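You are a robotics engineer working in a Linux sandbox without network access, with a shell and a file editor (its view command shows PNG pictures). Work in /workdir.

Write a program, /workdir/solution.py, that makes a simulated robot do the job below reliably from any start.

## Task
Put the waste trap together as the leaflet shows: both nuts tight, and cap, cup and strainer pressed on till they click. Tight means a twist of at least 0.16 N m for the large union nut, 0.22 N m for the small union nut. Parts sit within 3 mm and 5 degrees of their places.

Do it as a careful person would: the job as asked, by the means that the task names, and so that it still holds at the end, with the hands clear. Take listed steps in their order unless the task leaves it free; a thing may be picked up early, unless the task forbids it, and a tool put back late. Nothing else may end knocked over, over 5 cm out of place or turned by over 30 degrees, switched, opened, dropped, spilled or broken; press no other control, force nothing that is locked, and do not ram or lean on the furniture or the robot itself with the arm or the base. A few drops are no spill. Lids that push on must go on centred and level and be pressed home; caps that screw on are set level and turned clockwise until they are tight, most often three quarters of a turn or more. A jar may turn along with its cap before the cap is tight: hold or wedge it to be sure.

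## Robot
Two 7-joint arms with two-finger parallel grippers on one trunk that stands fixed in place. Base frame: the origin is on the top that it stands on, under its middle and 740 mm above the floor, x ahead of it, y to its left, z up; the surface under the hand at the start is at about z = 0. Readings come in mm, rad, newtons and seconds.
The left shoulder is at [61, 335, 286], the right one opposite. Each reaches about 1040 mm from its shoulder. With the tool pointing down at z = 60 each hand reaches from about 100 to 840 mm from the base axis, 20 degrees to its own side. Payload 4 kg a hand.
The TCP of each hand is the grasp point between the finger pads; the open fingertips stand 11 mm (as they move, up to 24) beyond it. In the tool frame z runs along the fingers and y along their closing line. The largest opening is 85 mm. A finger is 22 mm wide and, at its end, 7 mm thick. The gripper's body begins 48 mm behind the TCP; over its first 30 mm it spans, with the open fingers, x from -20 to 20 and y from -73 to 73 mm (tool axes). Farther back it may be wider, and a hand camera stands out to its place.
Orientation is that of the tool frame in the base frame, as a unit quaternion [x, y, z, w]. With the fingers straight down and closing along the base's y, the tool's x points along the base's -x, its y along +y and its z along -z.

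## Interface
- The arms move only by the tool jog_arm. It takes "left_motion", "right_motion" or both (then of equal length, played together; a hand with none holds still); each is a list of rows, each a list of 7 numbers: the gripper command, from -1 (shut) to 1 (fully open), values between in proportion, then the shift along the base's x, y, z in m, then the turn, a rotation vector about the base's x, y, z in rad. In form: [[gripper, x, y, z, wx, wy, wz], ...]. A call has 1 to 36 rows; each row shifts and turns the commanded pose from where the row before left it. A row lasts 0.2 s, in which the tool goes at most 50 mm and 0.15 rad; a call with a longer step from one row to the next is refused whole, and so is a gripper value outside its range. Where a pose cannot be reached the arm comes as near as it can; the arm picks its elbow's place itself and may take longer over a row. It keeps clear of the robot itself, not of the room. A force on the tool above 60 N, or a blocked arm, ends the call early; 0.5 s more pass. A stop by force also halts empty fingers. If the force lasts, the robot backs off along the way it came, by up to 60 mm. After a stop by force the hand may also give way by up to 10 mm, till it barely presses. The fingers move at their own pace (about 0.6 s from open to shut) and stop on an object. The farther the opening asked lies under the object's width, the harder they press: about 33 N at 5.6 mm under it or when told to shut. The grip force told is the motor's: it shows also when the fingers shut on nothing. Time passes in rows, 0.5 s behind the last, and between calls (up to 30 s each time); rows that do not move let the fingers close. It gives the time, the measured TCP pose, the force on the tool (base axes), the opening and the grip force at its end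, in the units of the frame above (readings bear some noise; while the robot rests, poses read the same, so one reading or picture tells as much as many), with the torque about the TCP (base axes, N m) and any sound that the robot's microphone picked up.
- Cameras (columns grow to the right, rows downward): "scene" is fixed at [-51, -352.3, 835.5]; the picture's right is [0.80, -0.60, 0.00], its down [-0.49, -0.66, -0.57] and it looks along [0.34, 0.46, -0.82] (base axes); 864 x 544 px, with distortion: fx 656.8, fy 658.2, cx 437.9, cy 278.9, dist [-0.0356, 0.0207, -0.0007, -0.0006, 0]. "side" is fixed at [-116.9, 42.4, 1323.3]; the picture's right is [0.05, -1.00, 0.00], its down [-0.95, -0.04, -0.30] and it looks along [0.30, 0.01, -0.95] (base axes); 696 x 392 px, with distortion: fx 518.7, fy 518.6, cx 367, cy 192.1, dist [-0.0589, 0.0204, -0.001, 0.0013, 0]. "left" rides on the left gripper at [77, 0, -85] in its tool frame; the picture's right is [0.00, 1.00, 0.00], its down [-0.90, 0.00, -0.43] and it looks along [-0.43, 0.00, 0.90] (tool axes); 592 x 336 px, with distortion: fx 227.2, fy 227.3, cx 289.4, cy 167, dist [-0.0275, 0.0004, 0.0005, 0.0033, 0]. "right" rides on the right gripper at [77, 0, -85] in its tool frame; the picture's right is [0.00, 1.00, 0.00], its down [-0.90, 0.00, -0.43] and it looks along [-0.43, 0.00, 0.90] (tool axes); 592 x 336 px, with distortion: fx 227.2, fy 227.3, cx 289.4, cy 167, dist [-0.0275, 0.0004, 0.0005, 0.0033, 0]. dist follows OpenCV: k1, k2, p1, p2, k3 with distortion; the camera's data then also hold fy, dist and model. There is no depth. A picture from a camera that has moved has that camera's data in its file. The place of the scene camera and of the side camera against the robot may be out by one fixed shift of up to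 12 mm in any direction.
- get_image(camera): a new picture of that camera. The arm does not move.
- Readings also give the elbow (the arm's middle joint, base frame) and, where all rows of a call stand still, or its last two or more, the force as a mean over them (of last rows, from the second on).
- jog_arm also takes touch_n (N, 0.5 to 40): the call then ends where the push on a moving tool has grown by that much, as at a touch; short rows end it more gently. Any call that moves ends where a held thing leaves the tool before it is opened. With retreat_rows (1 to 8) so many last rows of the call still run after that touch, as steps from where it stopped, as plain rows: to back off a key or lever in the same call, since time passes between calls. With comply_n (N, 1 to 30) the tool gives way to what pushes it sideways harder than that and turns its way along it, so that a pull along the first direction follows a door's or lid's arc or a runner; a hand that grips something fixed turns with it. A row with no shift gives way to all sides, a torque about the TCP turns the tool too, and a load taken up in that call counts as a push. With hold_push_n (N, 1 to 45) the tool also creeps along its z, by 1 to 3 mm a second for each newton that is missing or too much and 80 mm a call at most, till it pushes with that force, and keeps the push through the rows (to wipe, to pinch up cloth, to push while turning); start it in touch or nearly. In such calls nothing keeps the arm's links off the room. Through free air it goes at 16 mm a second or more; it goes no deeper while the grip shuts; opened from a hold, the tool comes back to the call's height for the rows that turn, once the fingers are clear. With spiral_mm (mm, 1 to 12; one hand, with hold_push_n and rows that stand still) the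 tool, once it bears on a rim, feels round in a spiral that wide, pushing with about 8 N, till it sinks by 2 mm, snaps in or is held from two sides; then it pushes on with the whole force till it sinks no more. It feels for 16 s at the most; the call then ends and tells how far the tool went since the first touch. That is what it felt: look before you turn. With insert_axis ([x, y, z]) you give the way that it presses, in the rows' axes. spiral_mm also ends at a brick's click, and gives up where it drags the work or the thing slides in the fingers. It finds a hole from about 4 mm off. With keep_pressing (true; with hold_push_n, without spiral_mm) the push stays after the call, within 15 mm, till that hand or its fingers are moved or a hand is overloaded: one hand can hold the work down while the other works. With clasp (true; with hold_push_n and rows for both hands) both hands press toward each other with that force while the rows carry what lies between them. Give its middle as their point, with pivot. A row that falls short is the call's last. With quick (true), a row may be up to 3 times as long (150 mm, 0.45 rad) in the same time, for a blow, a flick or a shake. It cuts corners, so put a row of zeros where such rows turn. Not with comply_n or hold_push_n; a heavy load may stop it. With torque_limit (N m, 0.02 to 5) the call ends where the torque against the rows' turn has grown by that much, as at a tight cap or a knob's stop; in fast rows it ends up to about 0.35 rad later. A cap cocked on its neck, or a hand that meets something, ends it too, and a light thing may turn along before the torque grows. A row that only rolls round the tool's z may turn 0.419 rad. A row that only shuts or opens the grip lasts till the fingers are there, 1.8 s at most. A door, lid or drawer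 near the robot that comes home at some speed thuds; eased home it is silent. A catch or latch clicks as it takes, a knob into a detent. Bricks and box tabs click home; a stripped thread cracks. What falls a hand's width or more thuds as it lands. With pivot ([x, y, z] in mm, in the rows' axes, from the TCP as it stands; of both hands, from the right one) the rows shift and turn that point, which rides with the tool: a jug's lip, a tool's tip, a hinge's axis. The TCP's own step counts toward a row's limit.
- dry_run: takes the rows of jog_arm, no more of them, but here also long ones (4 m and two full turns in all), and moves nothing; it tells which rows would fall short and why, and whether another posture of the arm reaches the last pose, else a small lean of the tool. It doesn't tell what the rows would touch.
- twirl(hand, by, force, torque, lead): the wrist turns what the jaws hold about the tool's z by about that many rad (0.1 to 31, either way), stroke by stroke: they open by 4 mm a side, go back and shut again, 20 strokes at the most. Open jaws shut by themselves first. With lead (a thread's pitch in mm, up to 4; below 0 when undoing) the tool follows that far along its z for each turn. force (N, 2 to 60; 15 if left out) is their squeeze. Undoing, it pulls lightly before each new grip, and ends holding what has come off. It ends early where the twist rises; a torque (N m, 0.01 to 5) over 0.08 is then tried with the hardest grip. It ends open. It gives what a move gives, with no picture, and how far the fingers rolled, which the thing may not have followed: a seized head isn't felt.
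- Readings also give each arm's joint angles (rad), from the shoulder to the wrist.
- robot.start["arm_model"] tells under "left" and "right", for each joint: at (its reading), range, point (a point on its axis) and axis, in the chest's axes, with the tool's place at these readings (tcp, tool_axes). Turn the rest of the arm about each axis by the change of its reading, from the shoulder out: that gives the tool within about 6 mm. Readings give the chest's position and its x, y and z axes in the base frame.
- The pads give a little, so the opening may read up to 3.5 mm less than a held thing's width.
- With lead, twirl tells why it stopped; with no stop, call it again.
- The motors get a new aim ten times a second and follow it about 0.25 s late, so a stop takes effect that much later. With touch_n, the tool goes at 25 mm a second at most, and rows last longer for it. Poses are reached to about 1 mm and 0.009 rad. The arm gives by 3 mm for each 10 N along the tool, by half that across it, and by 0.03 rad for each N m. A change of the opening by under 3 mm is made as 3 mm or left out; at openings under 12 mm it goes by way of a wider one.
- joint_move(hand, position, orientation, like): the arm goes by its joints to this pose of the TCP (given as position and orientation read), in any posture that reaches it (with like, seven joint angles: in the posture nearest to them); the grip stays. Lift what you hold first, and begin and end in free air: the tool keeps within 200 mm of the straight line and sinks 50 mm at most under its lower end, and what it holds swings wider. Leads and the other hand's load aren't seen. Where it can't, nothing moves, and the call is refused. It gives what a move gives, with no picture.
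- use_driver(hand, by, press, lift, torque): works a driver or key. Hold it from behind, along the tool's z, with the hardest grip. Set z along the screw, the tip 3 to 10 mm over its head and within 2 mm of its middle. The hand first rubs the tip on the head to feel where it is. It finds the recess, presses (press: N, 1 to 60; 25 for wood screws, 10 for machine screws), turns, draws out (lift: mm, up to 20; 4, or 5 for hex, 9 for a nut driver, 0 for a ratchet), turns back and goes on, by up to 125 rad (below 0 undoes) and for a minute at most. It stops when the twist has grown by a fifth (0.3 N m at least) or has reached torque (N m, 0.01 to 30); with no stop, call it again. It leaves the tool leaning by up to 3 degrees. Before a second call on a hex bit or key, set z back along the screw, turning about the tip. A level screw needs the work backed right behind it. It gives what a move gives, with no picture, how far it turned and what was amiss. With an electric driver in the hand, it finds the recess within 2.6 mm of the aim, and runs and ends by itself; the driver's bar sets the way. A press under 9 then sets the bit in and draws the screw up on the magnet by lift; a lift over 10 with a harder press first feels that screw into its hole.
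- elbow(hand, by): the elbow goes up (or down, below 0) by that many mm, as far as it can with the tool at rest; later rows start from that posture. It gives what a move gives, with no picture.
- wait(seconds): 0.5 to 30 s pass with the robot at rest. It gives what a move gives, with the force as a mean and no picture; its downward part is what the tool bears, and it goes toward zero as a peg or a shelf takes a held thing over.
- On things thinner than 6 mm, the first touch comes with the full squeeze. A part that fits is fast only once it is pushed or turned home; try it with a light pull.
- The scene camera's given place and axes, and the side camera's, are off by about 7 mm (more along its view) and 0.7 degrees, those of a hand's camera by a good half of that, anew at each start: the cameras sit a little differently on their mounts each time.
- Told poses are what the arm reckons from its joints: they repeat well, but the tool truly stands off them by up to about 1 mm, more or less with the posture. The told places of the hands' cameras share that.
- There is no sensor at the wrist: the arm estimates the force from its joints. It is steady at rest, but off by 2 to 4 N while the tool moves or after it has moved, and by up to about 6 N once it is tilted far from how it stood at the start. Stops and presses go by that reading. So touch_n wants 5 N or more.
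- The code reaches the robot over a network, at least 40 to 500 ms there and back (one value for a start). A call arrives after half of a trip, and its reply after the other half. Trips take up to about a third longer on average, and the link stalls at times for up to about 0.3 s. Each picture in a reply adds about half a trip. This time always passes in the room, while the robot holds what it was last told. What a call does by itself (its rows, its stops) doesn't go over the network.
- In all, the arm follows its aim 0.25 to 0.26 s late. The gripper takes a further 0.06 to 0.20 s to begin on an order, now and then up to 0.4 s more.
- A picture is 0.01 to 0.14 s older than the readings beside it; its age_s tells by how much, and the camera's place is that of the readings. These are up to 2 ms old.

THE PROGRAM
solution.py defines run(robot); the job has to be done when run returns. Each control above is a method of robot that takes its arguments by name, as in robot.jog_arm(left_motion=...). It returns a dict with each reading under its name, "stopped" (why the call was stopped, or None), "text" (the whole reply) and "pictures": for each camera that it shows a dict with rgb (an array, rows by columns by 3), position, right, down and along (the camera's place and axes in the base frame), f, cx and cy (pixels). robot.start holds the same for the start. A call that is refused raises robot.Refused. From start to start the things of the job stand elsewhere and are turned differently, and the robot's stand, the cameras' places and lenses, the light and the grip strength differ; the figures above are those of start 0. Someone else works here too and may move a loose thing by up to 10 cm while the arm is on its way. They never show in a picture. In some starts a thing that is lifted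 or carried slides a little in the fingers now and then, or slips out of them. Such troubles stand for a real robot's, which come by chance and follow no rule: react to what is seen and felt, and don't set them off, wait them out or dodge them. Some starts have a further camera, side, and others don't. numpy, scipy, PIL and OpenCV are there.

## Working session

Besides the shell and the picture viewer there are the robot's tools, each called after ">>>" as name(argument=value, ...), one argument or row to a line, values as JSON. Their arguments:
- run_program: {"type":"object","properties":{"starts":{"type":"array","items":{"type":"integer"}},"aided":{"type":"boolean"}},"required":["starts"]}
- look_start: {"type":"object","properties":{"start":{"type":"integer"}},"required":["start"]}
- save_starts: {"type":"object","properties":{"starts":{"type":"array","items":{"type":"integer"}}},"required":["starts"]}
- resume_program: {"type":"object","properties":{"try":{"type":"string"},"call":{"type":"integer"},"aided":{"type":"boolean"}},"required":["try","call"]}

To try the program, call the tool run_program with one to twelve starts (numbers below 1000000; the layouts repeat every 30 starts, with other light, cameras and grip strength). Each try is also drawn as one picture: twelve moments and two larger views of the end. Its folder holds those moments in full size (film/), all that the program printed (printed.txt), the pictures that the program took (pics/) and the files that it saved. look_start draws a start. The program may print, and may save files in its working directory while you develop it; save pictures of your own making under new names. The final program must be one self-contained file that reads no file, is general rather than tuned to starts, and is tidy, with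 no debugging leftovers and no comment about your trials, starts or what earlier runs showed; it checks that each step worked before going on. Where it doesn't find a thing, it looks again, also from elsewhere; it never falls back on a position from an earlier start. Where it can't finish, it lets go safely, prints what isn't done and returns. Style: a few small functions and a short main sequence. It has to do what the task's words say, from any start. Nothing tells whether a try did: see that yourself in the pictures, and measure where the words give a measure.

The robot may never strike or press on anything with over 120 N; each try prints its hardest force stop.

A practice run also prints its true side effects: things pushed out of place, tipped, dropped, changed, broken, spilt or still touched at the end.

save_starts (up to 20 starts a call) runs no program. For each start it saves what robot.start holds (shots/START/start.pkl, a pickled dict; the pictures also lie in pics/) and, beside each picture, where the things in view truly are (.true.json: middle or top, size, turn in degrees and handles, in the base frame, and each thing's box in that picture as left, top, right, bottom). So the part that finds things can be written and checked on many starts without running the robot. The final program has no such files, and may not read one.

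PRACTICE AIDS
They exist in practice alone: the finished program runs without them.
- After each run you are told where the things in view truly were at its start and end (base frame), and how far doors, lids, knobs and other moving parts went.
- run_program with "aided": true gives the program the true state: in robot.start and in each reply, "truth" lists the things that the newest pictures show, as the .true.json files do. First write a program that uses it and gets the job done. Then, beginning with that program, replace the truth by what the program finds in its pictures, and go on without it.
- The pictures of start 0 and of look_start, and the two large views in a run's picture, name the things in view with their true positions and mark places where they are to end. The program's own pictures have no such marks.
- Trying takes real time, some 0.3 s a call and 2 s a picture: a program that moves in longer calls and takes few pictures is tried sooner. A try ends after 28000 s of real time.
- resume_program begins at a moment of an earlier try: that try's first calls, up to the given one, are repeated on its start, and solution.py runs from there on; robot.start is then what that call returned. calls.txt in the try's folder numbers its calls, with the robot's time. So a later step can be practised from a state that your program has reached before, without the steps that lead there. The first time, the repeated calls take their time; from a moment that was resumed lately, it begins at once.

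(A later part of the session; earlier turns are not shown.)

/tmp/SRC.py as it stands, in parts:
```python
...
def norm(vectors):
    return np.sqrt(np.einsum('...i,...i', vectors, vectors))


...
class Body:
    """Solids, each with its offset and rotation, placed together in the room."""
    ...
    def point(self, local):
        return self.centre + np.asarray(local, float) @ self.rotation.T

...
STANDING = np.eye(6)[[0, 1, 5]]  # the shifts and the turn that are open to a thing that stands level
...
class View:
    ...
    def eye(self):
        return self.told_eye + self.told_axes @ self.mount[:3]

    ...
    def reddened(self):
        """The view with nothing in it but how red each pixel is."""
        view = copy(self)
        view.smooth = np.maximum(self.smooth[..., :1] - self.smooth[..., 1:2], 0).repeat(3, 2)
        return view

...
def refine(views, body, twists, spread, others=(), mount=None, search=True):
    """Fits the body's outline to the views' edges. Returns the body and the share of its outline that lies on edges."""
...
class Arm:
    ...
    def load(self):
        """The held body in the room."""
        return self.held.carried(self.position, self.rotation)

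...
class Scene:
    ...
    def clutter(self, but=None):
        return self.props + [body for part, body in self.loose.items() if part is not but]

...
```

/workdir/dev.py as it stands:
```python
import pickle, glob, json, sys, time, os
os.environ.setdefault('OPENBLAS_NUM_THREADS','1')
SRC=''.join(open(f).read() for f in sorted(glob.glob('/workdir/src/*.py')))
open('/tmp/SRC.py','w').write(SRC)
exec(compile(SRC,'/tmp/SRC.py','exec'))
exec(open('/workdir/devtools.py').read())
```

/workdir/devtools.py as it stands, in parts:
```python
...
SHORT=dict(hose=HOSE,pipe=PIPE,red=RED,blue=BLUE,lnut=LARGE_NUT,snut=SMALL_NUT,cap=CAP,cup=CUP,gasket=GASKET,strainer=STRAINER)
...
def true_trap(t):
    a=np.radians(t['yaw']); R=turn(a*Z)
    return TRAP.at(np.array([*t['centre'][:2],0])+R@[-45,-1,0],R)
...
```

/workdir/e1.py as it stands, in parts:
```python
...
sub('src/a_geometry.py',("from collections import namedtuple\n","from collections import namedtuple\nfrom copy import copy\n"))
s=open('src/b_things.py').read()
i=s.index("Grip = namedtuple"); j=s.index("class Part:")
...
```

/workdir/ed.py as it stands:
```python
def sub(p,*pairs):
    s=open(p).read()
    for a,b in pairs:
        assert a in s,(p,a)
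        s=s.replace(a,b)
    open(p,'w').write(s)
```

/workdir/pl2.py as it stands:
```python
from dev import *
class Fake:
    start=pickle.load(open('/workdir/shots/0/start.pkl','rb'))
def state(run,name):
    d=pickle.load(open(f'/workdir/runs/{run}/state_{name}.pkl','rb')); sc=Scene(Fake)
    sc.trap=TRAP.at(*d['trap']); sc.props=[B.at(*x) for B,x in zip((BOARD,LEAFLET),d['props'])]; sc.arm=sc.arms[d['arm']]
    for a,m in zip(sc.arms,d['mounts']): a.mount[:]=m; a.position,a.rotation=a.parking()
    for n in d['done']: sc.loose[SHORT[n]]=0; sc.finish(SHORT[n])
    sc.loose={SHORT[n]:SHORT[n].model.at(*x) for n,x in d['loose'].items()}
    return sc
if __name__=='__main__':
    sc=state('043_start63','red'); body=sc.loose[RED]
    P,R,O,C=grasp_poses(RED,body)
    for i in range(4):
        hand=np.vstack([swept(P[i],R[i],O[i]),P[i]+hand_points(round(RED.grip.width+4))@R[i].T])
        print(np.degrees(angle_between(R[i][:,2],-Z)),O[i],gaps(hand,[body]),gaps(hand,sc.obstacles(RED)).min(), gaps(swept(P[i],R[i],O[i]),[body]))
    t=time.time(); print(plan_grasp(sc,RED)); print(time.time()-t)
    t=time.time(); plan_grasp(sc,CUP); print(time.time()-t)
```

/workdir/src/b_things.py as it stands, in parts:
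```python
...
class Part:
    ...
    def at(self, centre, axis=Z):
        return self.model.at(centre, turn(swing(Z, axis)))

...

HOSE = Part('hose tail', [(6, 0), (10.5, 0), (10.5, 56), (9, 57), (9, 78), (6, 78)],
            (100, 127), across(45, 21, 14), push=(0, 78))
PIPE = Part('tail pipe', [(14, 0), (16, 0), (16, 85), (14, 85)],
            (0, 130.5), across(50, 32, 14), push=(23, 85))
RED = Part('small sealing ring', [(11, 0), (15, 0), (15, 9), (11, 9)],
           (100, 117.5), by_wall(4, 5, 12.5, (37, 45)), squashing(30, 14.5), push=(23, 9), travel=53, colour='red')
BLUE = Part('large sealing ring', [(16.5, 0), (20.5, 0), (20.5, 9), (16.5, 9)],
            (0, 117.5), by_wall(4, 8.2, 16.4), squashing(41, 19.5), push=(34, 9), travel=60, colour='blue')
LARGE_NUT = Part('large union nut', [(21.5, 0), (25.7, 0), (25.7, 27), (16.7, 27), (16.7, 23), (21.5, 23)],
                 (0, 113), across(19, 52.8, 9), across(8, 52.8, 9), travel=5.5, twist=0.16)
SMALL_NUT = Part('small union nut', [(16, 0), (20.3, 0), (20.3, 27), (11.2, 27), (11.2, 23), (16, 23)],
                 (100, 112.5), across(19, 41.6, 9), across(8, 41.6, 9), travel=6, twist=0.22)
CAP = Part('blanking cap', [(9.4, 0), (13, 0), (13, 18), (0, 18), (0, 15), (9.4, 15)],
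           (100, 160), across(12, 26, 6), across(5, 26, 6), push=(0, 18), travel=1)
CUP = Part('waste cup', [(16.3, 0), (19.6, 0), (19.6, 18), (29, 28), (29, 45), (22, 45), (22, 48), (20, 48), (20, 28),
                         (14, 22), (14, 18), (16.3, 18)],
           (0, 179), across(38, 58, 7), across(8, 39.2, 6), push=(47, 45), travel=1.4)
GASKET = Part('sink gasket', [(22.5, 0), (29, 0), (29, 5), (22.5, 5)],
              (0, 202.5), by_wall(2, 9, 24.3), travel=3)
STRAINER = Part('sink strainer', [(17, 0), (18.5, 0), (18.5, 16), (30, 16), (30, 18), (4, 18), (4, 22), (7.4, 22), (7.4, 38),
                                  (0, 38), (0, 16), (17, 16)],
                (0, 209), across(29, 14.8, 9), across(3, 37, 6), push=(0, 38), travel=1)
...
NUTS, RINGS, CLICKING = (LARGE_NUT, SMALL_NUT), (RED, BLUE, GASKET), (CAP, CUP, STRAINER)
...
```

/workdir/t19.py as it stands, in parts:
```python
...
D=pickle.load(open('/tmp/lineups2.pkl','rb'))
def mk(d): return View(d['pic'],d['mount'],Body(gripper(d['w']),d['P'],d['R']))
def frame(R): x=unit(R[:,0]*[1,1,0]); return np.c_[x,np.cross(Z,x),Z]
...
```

```bash
cd /workdir; ./lgp 044_start97 blue 400 190 | grep -E -A9 "view (43|52|61) " | grep -vE "agreement|confirm"; ./lgp 044_start97 lnut 60 190 | grep -vE "agreement" | head -40; for k in hose pipe red blue lnut snut cap cup gasket strainer; do echo -n "$k: "; cat runs/044_*/log.txt | grep -A1 "> line_up $k" | grep -oE " w [0-9.]+" | awk '{printf "%s ",$2}'; echo; done
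```

```text
 300.2 view 43 ([483.0, 317.0, 9.0], 13) T[345., 75., 0.] -90.0
 300.2 refine v[41, 42, 43] solids 1 <[481.5 314.7 9.9] t12.3> d[ 0. -0. -0.1] rot[-0.3 0.3 0. ] q 0.68 
 304.3 . l [494.7 304.6 33.6] f [-0.1 1.2 -1.6] mz 0.13 w 24.4 0.0 
 306.0 . l [495.1 304.6 34.5] f [ 0. 1.7 -0.4] mz 0.14 w 0.0 25.2 
 306.0 ! pick_up the fingers did not close on it
 306.0 ! advance the fingers did not close on it
 306.0 > recover blue [call 121]
 307.2 . l [494.8 304.5 33.2] f [-0.5 1.6 -2.6] mz 0.16 w 9.9 0.2 
--
 384.8 view 52 ([482.0, 315.0, 9.0], 13) T[345., 75., 0.] -90.0
 384.8 refine v[50, 51, 52] solids 1 <[480. 312.9 9.7] t12.9> d[ 0.1 -0. -0.1] rot[-0.1 0.5 -0.1] q 0.65 
 388.5 . l [495.2 306.3 33.3] f [ 1.5 1. -1. ] mz 0.07 w 24.4 0.0 
 389.8 . l [495.1 306.1 33.2] f [ 1.6 1. -0.9] mz 0.06 w 8.1 35.1 
 391.4 . l [495. 306.1 58.3] f [ 1.6 0.8 -0.9] mz -0.09 w 0.0 28.1 ['row 3: the held thing left the tool; SYNC']
 391.4 ! pick_up it slipped out of the fingers
 391.4 ! advance it slipped out of the fingers
 391.4 > recover blue [call 144]
--
 463.7 view 61 ([474.0, 297.0, 11.0], 19) T[345., 75., 0.] -90.0
 463.7 refine v[59, 60, 61] solids 1 <[472.2 294.4 11.6] t18.5> d[ 0. -0.2 0.2] rot[-0.6 1.1 0. ] q 0.62 
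 465.5 . l [500.7 289. 87.6] f [ 1.4 2.7 -2.2] mz -0.08 w 24.8 0.1 
 468.8 . l [485.9 283.2 34.7] f [-0.8 1.6 -0.2] mz 0.1 w 24.8 0.0 
 470.2 . l [485.9 283.3 35. ] f [-0.9 1.8 -0.1] mz 0.12 w 8.1 34.4 
 471.8 . l [485.9 283.1 60.1] f [-0.5 0.9 -1.7] mz -0.09 w 8.1 33.9 
 471.8 > put_on blue [call 168]
 471.8 > line_up blue [ 0.9 -0.5 0. -0.5 -0.9 0. -0. -0. -1. ] [call 168]
 530.4 > install lnut [call 195]
 530.4 < offset (187.57, -91.27, 0.29)
 530.4 < engaged False
 530.4 > advance lnut True [call 195]
 530.4 > pick_up lnut [call 195]
 530.4 < plan_grasp G(right [204.9 204.3 38.2] slant 16 open 69 span 52.8 h 19 cost 3.6 [ 1.46 0.86 1.51 -0.42 0.77 -1.43])
 537.4 . l [329.9 610.5 310.3] f [ 1.1 1.5 -0.4] mz -0.11 w 85.1 0.0 
 544.7 . r [261.8 174.4 90.8] f [ 0.2 -0.7 -0.4] mz -0.06 w 85.1 0.1 
 544.7 view 69 ([158.0, 226.0, 14.0], 0) T[345., 75., 0.] -90.0
 549.6 . r [239.8 222.3 91.9] f [ 1.3 -0.3 -0.4] mz -0.06 w 85.1 0.0 
 549.6 view 70 ([158.0, 226.0, 14.0], 0) T[345., 75., 0.] -90.0
 549.6 > confirm lnut [call 200]
 549.6 refine v[69, 70] solids 1 <[210. 206.6 20.4] t12.6> d[ 0.3 2.1 -1.3] rot[1.5 4.1 0.5] q 0.10 
 549.6 refine v[69, 70] solids 1 <[212.1 212.1 30.8] t118.6> d[-0.1 2. -0.6] rot[ 0.2 -0. 0.4] q 0.29 
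 549.6 refine v[69, 70] solids 1 <[211.8 212.2 30.2] t61.5> d[-0.5 2.1 -1.2] rot[ 0.2 -0.1 0.4] q 0.28 
 549.6 refine v[69, 70] solids 1 <[210.5 216.6 27.7] t61.6> d[ 0.5 -0.6 -0.8] rot[-1. 0.1 -1.9] q 0.28 
 549.6 refine v[69, 70] solids 1 <[212.3 218.5 31.1] t118.7> d[2.3 1.3 2.6] rot[-1. 0.3 -1.9] q 0.28 
 549.6 refine v[69, 70] solids 1 <[225.9 218.4 28.1] t96.0> d[-0.5 -0.6 0.6] rot[-0. 0.8 0.2] q 0.28 
 549.6 refine v[69, 70] solids 1 <[225.6 219.1 31.1] t83.8> d[-0.8 0.1 3.6] rot[-0. 0.6 0.1] q 0.31 
 549.6 refine v[69, 70] solids 1 <[207.4 206.1 21. ] t171.7> d[-2.6 -0.5 0.6] rot[2.3 5.5 0.6] q 0.08 
 549.6 ! confirm it does not lie as it was seen
 549.6 ! pick_up it does not lie as it was seen
 549.6 ! advance it does not lie as it was seen
 549.6 > recover lnut [call 200]
 552.8 . r [240.3 222.3 92.1] f [ 1.3 -0.3 -0.3] mz -0.06 w 85.1 0.1 
 554.1 . r [240. 222.3 123. ] f [ 0.7 0.6 -0.1] mz -0.18 w 85.1 0.0 
 554.1 > search [209.8 204.5 21.7] [call 202]
 556.5 . r [157.1 174.3 189.7] f [ 2.2 -0.8 -1. ] mz -0.13 w 85.1 0.1 
 556.5 view 71 ([158.0, 226.0, 14.0], 0) T[345., 75., 0.] -90.0
 563.6 . r [175. 204.6 189.5] f [ 2.2 -2. 0. ] mz 0.02 w 85.1 0.1 
 563.6 view 72 ([158.0, 226.0, 14.0], 0) T[345., 75., 0.] -90.0
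 571.4 . r [244.7 204.4 189.9] f [ 1.2 -0.6 1. ] mz -0.1 w 85.1 0.0 
 571.4 view 73 ([158.0, 226.0, 14.0], 0) T[345., 75., 0.] -90.0
 575.7 . r [209.1 239.8 190. ] f [ 2.2 -1. 1.5] mz -0.16 w 85.1 0.1 
 575.7 view 74 ([158.0, 226.0, 14.0], 0) T[345., 75., 0.] -90.0
 581.6 . r [251.1 134.1 169.4] f [2. 0.6 0.2] mz 0.08 w 85.1 0.1 
 581.6 view 75 ([158.0, 226.0, 14.0], 0) T[345., 75., 0.] -90.0
 585.1 . r [321.7 204.1 152. ] f [2. 0. 0.4] mz -0.11 w 85.1 0.0 
 585.1 view 76 ([158.0, 226.0, 14.0], 0) T[345., 75., 0.] -90.0
 585.1 > track_trap [call 214]
hose: 20.7 20.8 20.7 20.7 20.7 20.9 20.7 20.8 20.8 20.8 20.7 20.3 
pipe: 31.3 31.3 32.0 31.1 31.5 31.9 32.0 31.4 31.9 31.7 32.0 31.9 
red: 4.1 4.4 3.9 3.9 3.9 4.6 4.3 3.8 4.0 3.9 4.4 4.4 
blue: 7.5 8.0 7.4 8.1 8.1 8.0 8.2 3.5 7.8 7.5 8.1 8.0 
lnut: 52.4 52.5 52.3 52.4 20.0 0.0 52.4 52.8 52.3 52.7 52.5 52.4 52.8 
snut: 42.2 42.0 0.0 42.1 41.7 41.2 42.2 41.7 41.3 41.2 41.6 41.6 42.0 
cap: 25.5 25.6 25.7 25.5 25.5 25.8 26.1 25.6 26.0 26.0 26.0 25.6 
cup: 56.8 57.5 56.9 58.0 57.3 57.4 57.7 58.0 57.7 57.5 58.0 
gasket: 8.5 8.4 8.6 8.7 8.7 8.7 9.0 8.7 8.8 8.7 8.7 
strainer: 15.0 14.7 14.8 14.8 14.7 14.8 14.8 14.8 14.8 14.8 14.8 14.8 14.8 14.9 14.8 14.7 14.8 
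```

```bash
cd /workdir; cat runs/0[2-4]*/log.txt 2>/dev/null | grep -oE "heard: [a-z ,;]*" | sort | uniq -c; grep -l "heard: pop" runs/*/log.txt; cat ed.py
```

```text
      2 heard: pop
     65 heard: snap
      4 heard: thud
runs/044_start93/log.txt
runs/044_start99/log.txt
def sub(p,*pairs):
    s=open(p).read()
    for a,b in pairs:
        assert a in s,(p,a)
        s=s.replace(a,b)
    open(p,'w').write(s)
```

```bash
cd /workdir; grep -B14 -A22 "heard: pop" runs/044_start99/log.txt | sed 's/  */ /g' | grep -v "refine" | cut -c1-260
```

```text
 825.0 . l [ 296.2 -224.4 72.8] f [-0.6 -0.2 -0.8] mz -0.15 w 14.8 43.6 q3 -0.1 q7 0.4 
 825.0 > put_on strainer [call 312]
 825.0 > line_up strainer [ 0.3 -1. -0. -1. -0.3 -0. -0. 0. -1. ] [call 312]
 829.5 . l [213.6 148.1 271.1] f [ 0.5 0.8 -0.4] mz 0.0 w 14.8 43.5 q3 -0.1 q7 0.5 
 829.5 view 91 ([214.0, 147.0, 246.0], 2) ('trap', array([226.1, 98.4, 0. ]), 2.0)
 829.5 > track_trap [call 314]
 831.4 . l [225.7 98.3 271.8] f [ 1.6 0.9 -1. ] mz -0.06 w 14.8 44.3 q3 -0.2 q7 0.4 
 832.2 . l [226.2 99.4 271.9] f [ 1.4 0.7 -0.6] mz -0.03 w 14.8 44.1 q3 -0.2 q7 0.4 
 832.2 > lower strainer [call 316]
 834.3 . l [225.9 100.1 244.3] f [-0.5 1.7 -0.7] mz -0.05 w 14.8 44.0 q3 -0.2 q7 0.3 ["stopped in row 7 (left hand): the force on the tool changed by as much as was asked; the commanded pose now lies on the row's line, as far along as the tool got"]
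 835.6 . l [225.8 100.3 243.8] f [-0.2 1.4 -1.1] mz -0.14 w 14.8 44.0 q3 -0.2 q7 0.3 ["stopped in row 4 (left hand): the force on the tool changed by as much as was asked; the commanded pose now lies on the row's line, as far along as the tool got"]
 843.9 . l [220.6 99.6 234.8] f [-0.4 1.5 0.2] mz -0.05 w 14.8 43.2 q3 -0.2 q7 0.3 ['the left tool went since the first touch: [-5.4, 0.5, 0.6]', 'heard: pop', 'stopped in row 2 (left hand): it sank and bears again, or is held from two sides; the commanded pos
 844.7 . l [220.7 98.7 234.4] f [-0.5 2. 3.6] mz -0.08 w 14.8 43.7 q3 -0.2 q7 0.3 
 846.1 . l [220.6 98.7 234.5] f [-0.1 1.5 0.1] mz -0.13 w 25.3 0.1 q3 -0.2 q7 0.3 ['heard: snap']
 847.1 . l [219.7 99.7 263.2] f [ 0.4 -0.1 -1.1] mz -0.21 w 25.3 0.1 q3 -0.2 q7 0.3 
 847.1 < put_on True
 847.1 > press strainer [call 322]
 848.4 . l [223.3 99.3 281. ] f [ 0.3 0.5 -0.6] mz -0.11 w 0.0 32.7 q3 -0.2 q7 0.4 
 850.2 . l [223.3 99.1 252.5] f [-0.7 2.2 3.2] mz 0.06 w 0.0 33.3 q3 -0.2 q7 0.4 
 852.8 . l [223.5 98.5 251.4] f [-4.2 7.6 32.8] mz -0.01 w 0.0 33.4 q3 -0.2 q7 0.4 ['heard: snap']
 853.8 . l [222.4 99.4 266.5] f [ 0. 0.9 -1.2] mz -0.25 w 0.0 32.5 q3 -0.2 q7 0.4 
 854.6 . l [222.9 99.1 280.7] f [ 1.5 -0.1 -1.2] mz -0.15 w 0.0 32.8 q3 -0.2 q7 0.4 
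 854.6 < press True
 854.6 > inspect strainer [call 327]
 856.2 . l [192.2 151.1 268.6] f [ 0. 0.3 -0.2] mz -0.05 w 84.7 0.0 q3 -0.2 q7 0.2 
 856.2 view 92 ([222.0, 96.0, 208.0], 0) ('trap', array([222. , 95.6, 0. ]), -2.0)
 859.9 . l [253.4 116.1 269.3] f [-0.2 -0.3 -0.1] mz -0.03 w 84.7 0.1 q3 -0.3 q7 -1.4 
 859.9 view 93 ([222.0, 96.0, 208.0], 0) ('trap', array([222. , 95.6, 0. ]), -2.0)
 865.0 . l [204.9 68.3 269.5] f [-1.6 0.1 0.6] mz -0.16 w 84.7 0.0 q3 -0.5 q7 1.0 
 865.0 view 94 ([222.0, 96.0, 208.0], 0) ('trap', array([222. , 95.6, 0. ]), -2.0)
 865.0 > track_trap [call 333]
 865.0 < offset (0.80, -1.75, 0.02)
```

```bash
cd /workdir; cp -r src /tmp/src_044; python - <<'E'
from ed import sub
sub('src/b_things.py',
("""[(6, 0), (10.5, 0), (10.5, 56), (9, 57), (9, 78), (6, 78)]""","""[(5.7, 0), (10.5, 0), (10.5, 56), (8.7, 57), (8.7, 78), (5.7, 78)]"""),
("""[(14, 0), (16, 0), (16, 85), (14, 85)]""","""[(13.4, 0), (16, 0), (16, 85), (13.4, 85)]"""),
("""[(11, 0), (15, 0), (15, 9), (11, 9)]""","""[(11, 0), (14.7, 0), (14.7, 9), (11, 9)]"""),
("""[(16.5, 0), (20.5, 0), (20.5, 9), (16.5, 9)]""","""[(16.5, 0), (20.2, 0), (20.2, 9), (16.5, 9)]"""),
("""[(21.5, 0), (25.7, 0), (25.7, 27), (16.7, 27), (16.7, 23), (21.5, 23)]""","""[(22.4, 0), (26.3, 0), (26.3, 27), (16.4, 27), (16.4, 24), (22.4, 24)]"""),
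("""[(16, 0), (20.3, 0), (20.3, 27), (11.2, 27), (11.2, 23), (16, 23)]""","""[(16.9, 0), (20.9, 0), (20.9, 27), (10.9, 27), (10.9, 24), (16.9, 24)]"""),
("""[(9.4, 0), (13, 0), (13, 18),""","""[(9.4, 0), (12.7, 0), (12.7, 18),"""),
("""(29, 28), (29, 45), (22, 45), (22, 48), (20, 48), (20, 28),
                         (14, 22), (14, 18), (16.3, 18)],""","""(29, 28.7), (29, 45), (21.7, 45), (21.7, 48),
                         (19.4, 48), (19.4, 28.7), (13.1, 22), (13.1, 18), (16.3, 18)],"""),
("push=(47, 45)","push=(32, 48)"),
("""[(22.5, 0), (29, 0), (29, 5), (22.5, 5)]""","""[(22.7, 0), (28.8, 0), (28.8, 5), (22.7, 5)]"""),
("""(18.5, 16), (30, 16), (30, 18), (4, 18), (4, 22), (7.4, 22), (7.4, 38),
                                  (0, 38),""","""(18.5, 16), (29.4, 16), (29.4, 18), (4, 18), (4, 22), (7.1, 22),
                                  (7.1, 38), (0, 38),"""),
)
E
cat > t24.py <<'E'
from t19 import *
from pl2 import state
BASE=dict(red='hose',blue='pipe',cap='hose',cup='pipe',gasket='cup',strainer='cup',lnut='pipe',snut='hose')
res={}
for d in D[int(sys.argv[1])::2]:
    k=d['k']
    if not d['trap']: continue
    part=SHORT[k]
    v=mk(d); prior=part.model.at(*d['prior']); t=np.array(d['truth'][part.name]['centre']); H=frame(d['R'])
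    try: sc=state(d['run'],k)
    except Exception: continue
    sc.trap=sc.trap.at(*d['trap'][0]); sc.trap=refine([v],sc.trap,STANDING,[3,3,.04],[prior,*sc.clutter(part)])[0]
    f=lambda p,t:((p-t)@H)
    if k in BASE:
        base=SHORT[BASE[k]]
        if base.name not in d['truth'] or d['truth'][base.name]['tilt']>4: continue
        tb=np.array(d['truth'][base.name]['centre'])
        if k=='strainer': tb=(tb+2*np.array(d['truth'][GASKET.name]['centre']))/3
        seat=sc.seat(base)
        others=[Body([s for s in sc.trap.solids if s[0] is not base.shape],sc.trap.centre,sc.trap.rotation),prior]
        S=[(seat,0),refine([v],seat,STANDING[:2],[1.5,1.5],others),refine([v],seat,STANDING[:2],[.8,.8],others,search=False)]
    else:
        tb=true_trap(d['truth']['bottle trap']).point(part.seat); S=[(sc.seat(part),0)]*3
    tw=np.kron(np.eye(2),d['R'].T)[:5]; roll=0.02 if part in RINGS else 1e-4
    if part is RED: v=v.reddened(); tw=np.kron(np.eye(2),H.T)[:5]
    Ls=[(prior,0),refine([v],prior,tw,[1,0.8,0.25,roll,0.02]),refine([v],prior,tw,[1,0.8,0.6,roll,0.03]),refine([v],prior,tw,[5,1.5,4,5*roll,0.12])]
    res.setdefault(k,[]).append((d['run'],d['n'],np.array([np.r_[f(b.centre,tb),q] for b,q in S]),np.array([np.r_[f(b.centre,t),q] for b,q in Ls])))
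pickle.dump(res,open(f'/tmp/r{sys.argv[1]}.pkl','wb'))
E
python t24.py 0 & python t24.py 1; wait; cat > t25.py <<'E'
from dev import *
a,b=[pickle.load(open(f'/tmp/r{i}.pkl','rb')) for i in (0,1)]
for k in SHORT:
    r=a.get(k,[])+b.get(k,[]); S=np.array([x[2] for x in r]); Ld=np.array([x[3] for x in r]); ok=norm(Ld[:,0,:3])<3.3
    print(k,len(r),'q rim',np.percentile(S[:,1,3],[0,50]),'q load',np.percentile(Ld[ok,2,3],[0,10,50]),'wide gain',np.percentile(Ld[ok,3,3]-Ld[ok,2,3],[50,90,100]),'wide move',np.percentile(norm(Ld[ok,3,:3]-Ld[ok,0,:3]),[50,90,100]),'wide bias',Ld[ok,3,:3].mean(0).round(1))
    for i,s in enumerate(['trap','top','near'][:3 if k not in('hose','pipe') else 1]):
        print(f'   {s:5}',*[f'| {(e:=Ld[ok,j,:2]-S[ok,i,:2]).mean(0).round(1)} rms {np.sqrt((e**2).sum(1).mean()):.2f} max {norm(e).max():.1f}' for j in (1,2,3)])
    for x,o in zip(r,ok):
        if not o: print('     slid',x[0],x[1],*x[3].round(2)[[0,2,3]])
E
python t25.py
```

```text
hose 24 q rim [0. 0.] q load [0.27 0.29 0.35] wide gain [0.01 0.05 0.05] wide move [2.28 3.5  4.06] wide bias [0.1 0.  1.2]
   trap  | [-0.9  0. ] rms 1.33 max 2.7 | [-0.7  0. ] rms 1.14 max 2.4 | [-0.1  0. ] rms 1.50 max 3.0
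pipe 24 q rim [0. 0.] q load [0.35 0.39 0.47] wide gain [0.01 0.04 0.08] wide move [1.58 3.22 4.07] wide bias [-0.7 -0.2  0.8]
   trap  | [-0.4 -0.2] rms 1.34 max 2.3 | [-0.8 -0.3] rms 1.22 max 2.1 | [-1.  -0.3] rms 1.59 max 3.8
     slid 044_start107 30 [-1.  -0.5 -4.1  0. ] [-2.97 -0.17 -2.17  0.5 ] [-1.2   0.07  1.28  0.58]
red 21 q rim [0.51 0.63] q load [0.14 0.25 0.38] wide gain [0.12 0.18 0.25] wide move [3.75 5.15 6.45] wide bias [-1.  -0.2  2.6]
   trap  | [ 0.7 -0.1] rms 1.22 max 2.7 | [ 0.7 -0.1] rms 1.22 max 2.6 | [ 0.3 -0.2] rms 0.92 max 1.6
   top   | [ 0.7 -0.1] rms 1.18 max 2.8 | [ 0.7 -0.1] rms 1.18 max 2.7 | [ 0.2 -0.3] rms 0.93 max 1.5
   near  | [ 0.7 -0.1] rms 1.18 max 2.8 | [ 0.7 -0.1] rms 1.18 max 2.7 | [ 0.2 -0.3] rms 0.92 max 1.5
     slid 044_start91 37 [ 3.68 -0.69  0.    0.  ] [ 2.56 -1.71  0.03  0.32] [-1.28 -0.58  3.46  0.7 ]
blue 24 q rim [0.57 0.73] q load [0.37 0.46 0.53] wide gain [0.04 0.08 0.26] wide move [2.41 3.43 4.13] wide bias [-0.3  0.2  1.1]
   trap  | [-0.9  0.1] rms 1.31 max 2.7 | [-0.7  0.1] rms 1.12 max 2.6 | [-0.2  0. ] rms 0.87 max 2.2
   top   | [-0.6  0.1] rms 1.00 max 1.7 | [-0.4  0.1] rms 0.84 max 1.4 | [0.1 0. ] rms 0.74 max 1.4
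   near  | [-0.7  0.2] rms 1.18 max 3.1 | [-0.5  0.2] rms 1.03 max 3.0 | [-0.   0.1] rms 0.90 max 2.5
     slid 044_start94 44 [-10.2   -0.96   7.     0.  ] [-11.8   -1.6    7.17   0.29] [-15.42   0.45   3.03   0.33]
lnut 22 q rim [0.37 0.65] q load [0.38 0.39 0.42] wide gain [0.04 0.09 0.09] wide move [2.41 3.05 3.28] wide bias [ 0.7 -0.   2.3]
   trap  | [-0.2 -0.2] rms 0.88 max 1.6 | [ 0.2 -0.1] rms 0.83 max 1.5 | [ 0.8 -0.1] rms 1.08 max 2.3
   top   | [ 0.2 -0.2] rms 1.20 max 4.4 | [ 0.6 -0.1] rms 1.25 max 4.2 | [ 1.2 -0.1] rms 1.53 max 4.1
   near  | [ 0.1 -0.2] rms 0.82 max 1.7 | [ 0.4 -0.1] rms 0.88 max 1.6 | [ 1.  -0.1] rms 1.24 max 2.3
     slid 044_start91 82 [-3.62  0.4  -0.9   0.  ] [-1.29 -0.64  0.1   0.56] [-1.14 -0.67 -0.23  0.56]
snut 20 q rim [0.43 0.58] q load [0.37 0.41 0.45] wide gain [0.02 0.06 0.11] wide move [1.87 3.29 3.61] wide bias [-0.   0.3  1.1]
   trap  | [ 0.7 -0.1] rms 1.10 max 2.9 | [ 0.8 -0.1] rms 1.14 max 2.6 | [ 0.9 -0. ] rms 1.36 max 2.4
   top   | [-0.4 -0.1] rms 0.71 max 1.2 | [-0.3 -0.1] rms 0.73 max 1.4 | [-0.2 -0.1] rms 0.98 max 2.2
   near  | [ 0.1 -0.1] rms 0.99 max 2.4 | [ 0.2 -0.1] rms 0.99 max 2.3 | [ 0.3 -0.1] rms 1.09 max 2.2
     slid 044_start94 63 [ 1.54  0.27 -5.3   0.  ] [-0.47 -0.53 -4.35  0.31] [-0.29 -0.87  0.07  0.53]
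cap 25 q rim [0.41 0.54] q load [0.52 0.54 0.62] wide gain [0.03 0.05 0.09] wide move [1.77 3.43 5.13] wide bias [-0.7  0.7 -0.3]
   trap  | [-0.5 -0.1] rms 1.19 max 3.6 | [-0.5 -0.1] rms 1.05 max 3.1 | [-0.6  0.2] rms 1.36 max 3.6
   top   | [-0.4 -0. ] rms 1.03 max 2.1 | [-0.4 -0. ] rms 0.89 max 1.6 | [-0.5  0.2] rms 1.23 max 3.5
   near  | [-0.5  0. ] rms 1.21 max 3.8 | [-0.5  0. ] rms 1.07 max 3.3 | [-0.6  0.2] rms 1.31 max 3.5
     slid 043_start77 85 [-1.77  0.33 -5.5   0.  ] [-5.4   0.7  -3.35  0.46] [-4.79  0.07 -2.85  0.55]
cup 21 q rim [0.29 0.63] q load [0.37 0.39 0.45] wide gain [0.   0.01 0.01] wide move [1.7  2.31 2.98] wide bias [-0.8  0.2  0.4]
   trap  | [-0.7 -0.1] rms 1.31 max 2.7 | [-0.6 -0.1] rms 1.28 max 2.7 | [-0.6 -0.1] rms 1.21 max 2.1
   top   | [-0.2 -0. ] rms 1.88 max 5.4 | [-0.1 -0. ] rms 1.90 max 5.4 | [-0.1 -0. ] rms 1.69 max 3.6
   near  | [-0.4 -0.2] rms 1.34 max 2.9 | [-0.4 -0.2] rms 1.31 max 2.7 | [-0.3 -0.2] rms 1.23 max 2.3
gasket 21 q rim [0.39 0.45] q load [0.36 0.45 0.52] wide gain [0.02 0.05 0.11] wide move [2.13 3.22 3.63] wide bias [-0.4  0.2  1. ]
   trap  | [-0.5  0.2] rms 1.01 max 2.1 | [-0.3  0.1] rms 0.89 max 1.9 | [-0.1  0.1] rms 0.81 max 1.8
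   top   | [-0.2  0.3] rms 0.79 max 1.3 | [0.  0.2] rms 0.72 max 1.1 | [0.2 0.1] rms 0.72 max 1.4
   near  | [-0.3  0.3] rms 0.80 max 1.3 | [0.  0.2] rms 0.72 max 1.2 | [0.2 0.1] rms 0.71 max 1.3
strainer 21 q rim [0.51 0.58] q load [0.4  0.47 0.52] wide gain [0.   0.04 0.06] wide move [1.73 3.03 5.79] wide bias [-0.7 -0.1  0.4]
   trap  | [-0.5 -0.2] rms 1.01 max 1.8 | [-0.5 -0.2] rms 0.96 max 1.8 | [-0.3 -0.2] rms 0.96 max 2.1
   top   | [-0.4 -0.1] rms 0.98 max 1.7 | [-0.4 -0.1] rms 0.94 max 1.7 | [-0.2 -0.1] rms 0.96 max 2.1
   near  | [-0.4 -0.1] rms 0.98 max 1.7 | [-0.4 -0.1] rms 0.94 max 1.7 | [-0.2 -0.1] rms 0.96 max 2.1
```

```bash
cd /workdir; cat > t26.py <<'E'
from dev import *
a,b=[pickle.load(open(f'/tmp/r{i}.pkl','rb')) for i in (0,1)]
for k in list(SHORT)[2:]:
    r=a.get(k,[])+b.get(k,[]); S=np.array([x[2] for x in r]); Ld=np.array([x[3] for x in r]); ok=norm(Ld[:,0,:3])<3.3
    S=S[ok]; Ld=Ld[ok]; l=np.where((Ld[:,3,3]>Ld[:,2,3]+0.06)[:,None],Ld[:,3,:2],Ld[:,2,:2]); sh=norm(S[:,1,:2]-S[:,0,:2])
    out=[]
    for g,q in (0,0),(2.5,0.35),(3.5,0.35),(9,.5),(9,0):
        s=np.where(((sh<g)&(S[:,1,3]>q))[:,None],S[:,1,:2],S[:,0,:2]); e=norm(l-s); out.append(f'{np.sqrt((e**2).mean()):.2f}/{e.max():.1f}')
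    print(k,*out,'shifts',[(round(x,1),round(y,2)) for x,y in zip(sh,S[:,1,3]) if x>1.8])
E
python t26.py
```

```text
red 0.92/1.6 0.92/1.5 0.92/1.5 0.92/1.5 0.92/1.5 shifts []
blue 1.03/2.6 0.83/1.4 0.83/1.4 0.83/1.4 0.83/1.4 shifts [(2.2, 0.61)]
lnut 0.93/2.3 1.09/2.4 1.41/4.2 1.09/2.4 1.41/4.2 shifts [(3.1, 0.45)]
snut 1.28/2.6 0.94/2.6 0.76/1.4 0.84/1.7 0.76/1.4 shifts [(3.1, 0.61), (1.8, 0.67), (2.2, 0.65)]
cap 1.06/3.1 0.88/1.6 0.88/1.6 1.04/3.1 0.88/1.6 shifts []
cup 1.28/2.7 1.14/2.7 1.28/2.9 1.14/2.7 1.90/5.4 shifts [(2.2, 0.3), (2.5, 0.66), (3.3, 0.33), (2.2, 0.29), (2.8, 0.38)]
gasket 0.89/1.9 0.72/1.1 0.72/1.1 0.89/1.9 0.72/1.1 shifts []
strainer 0.96/1.8 0.93/1.7 0.93/1.7 0.93/1.7 0.93/1.7 shifts []
```

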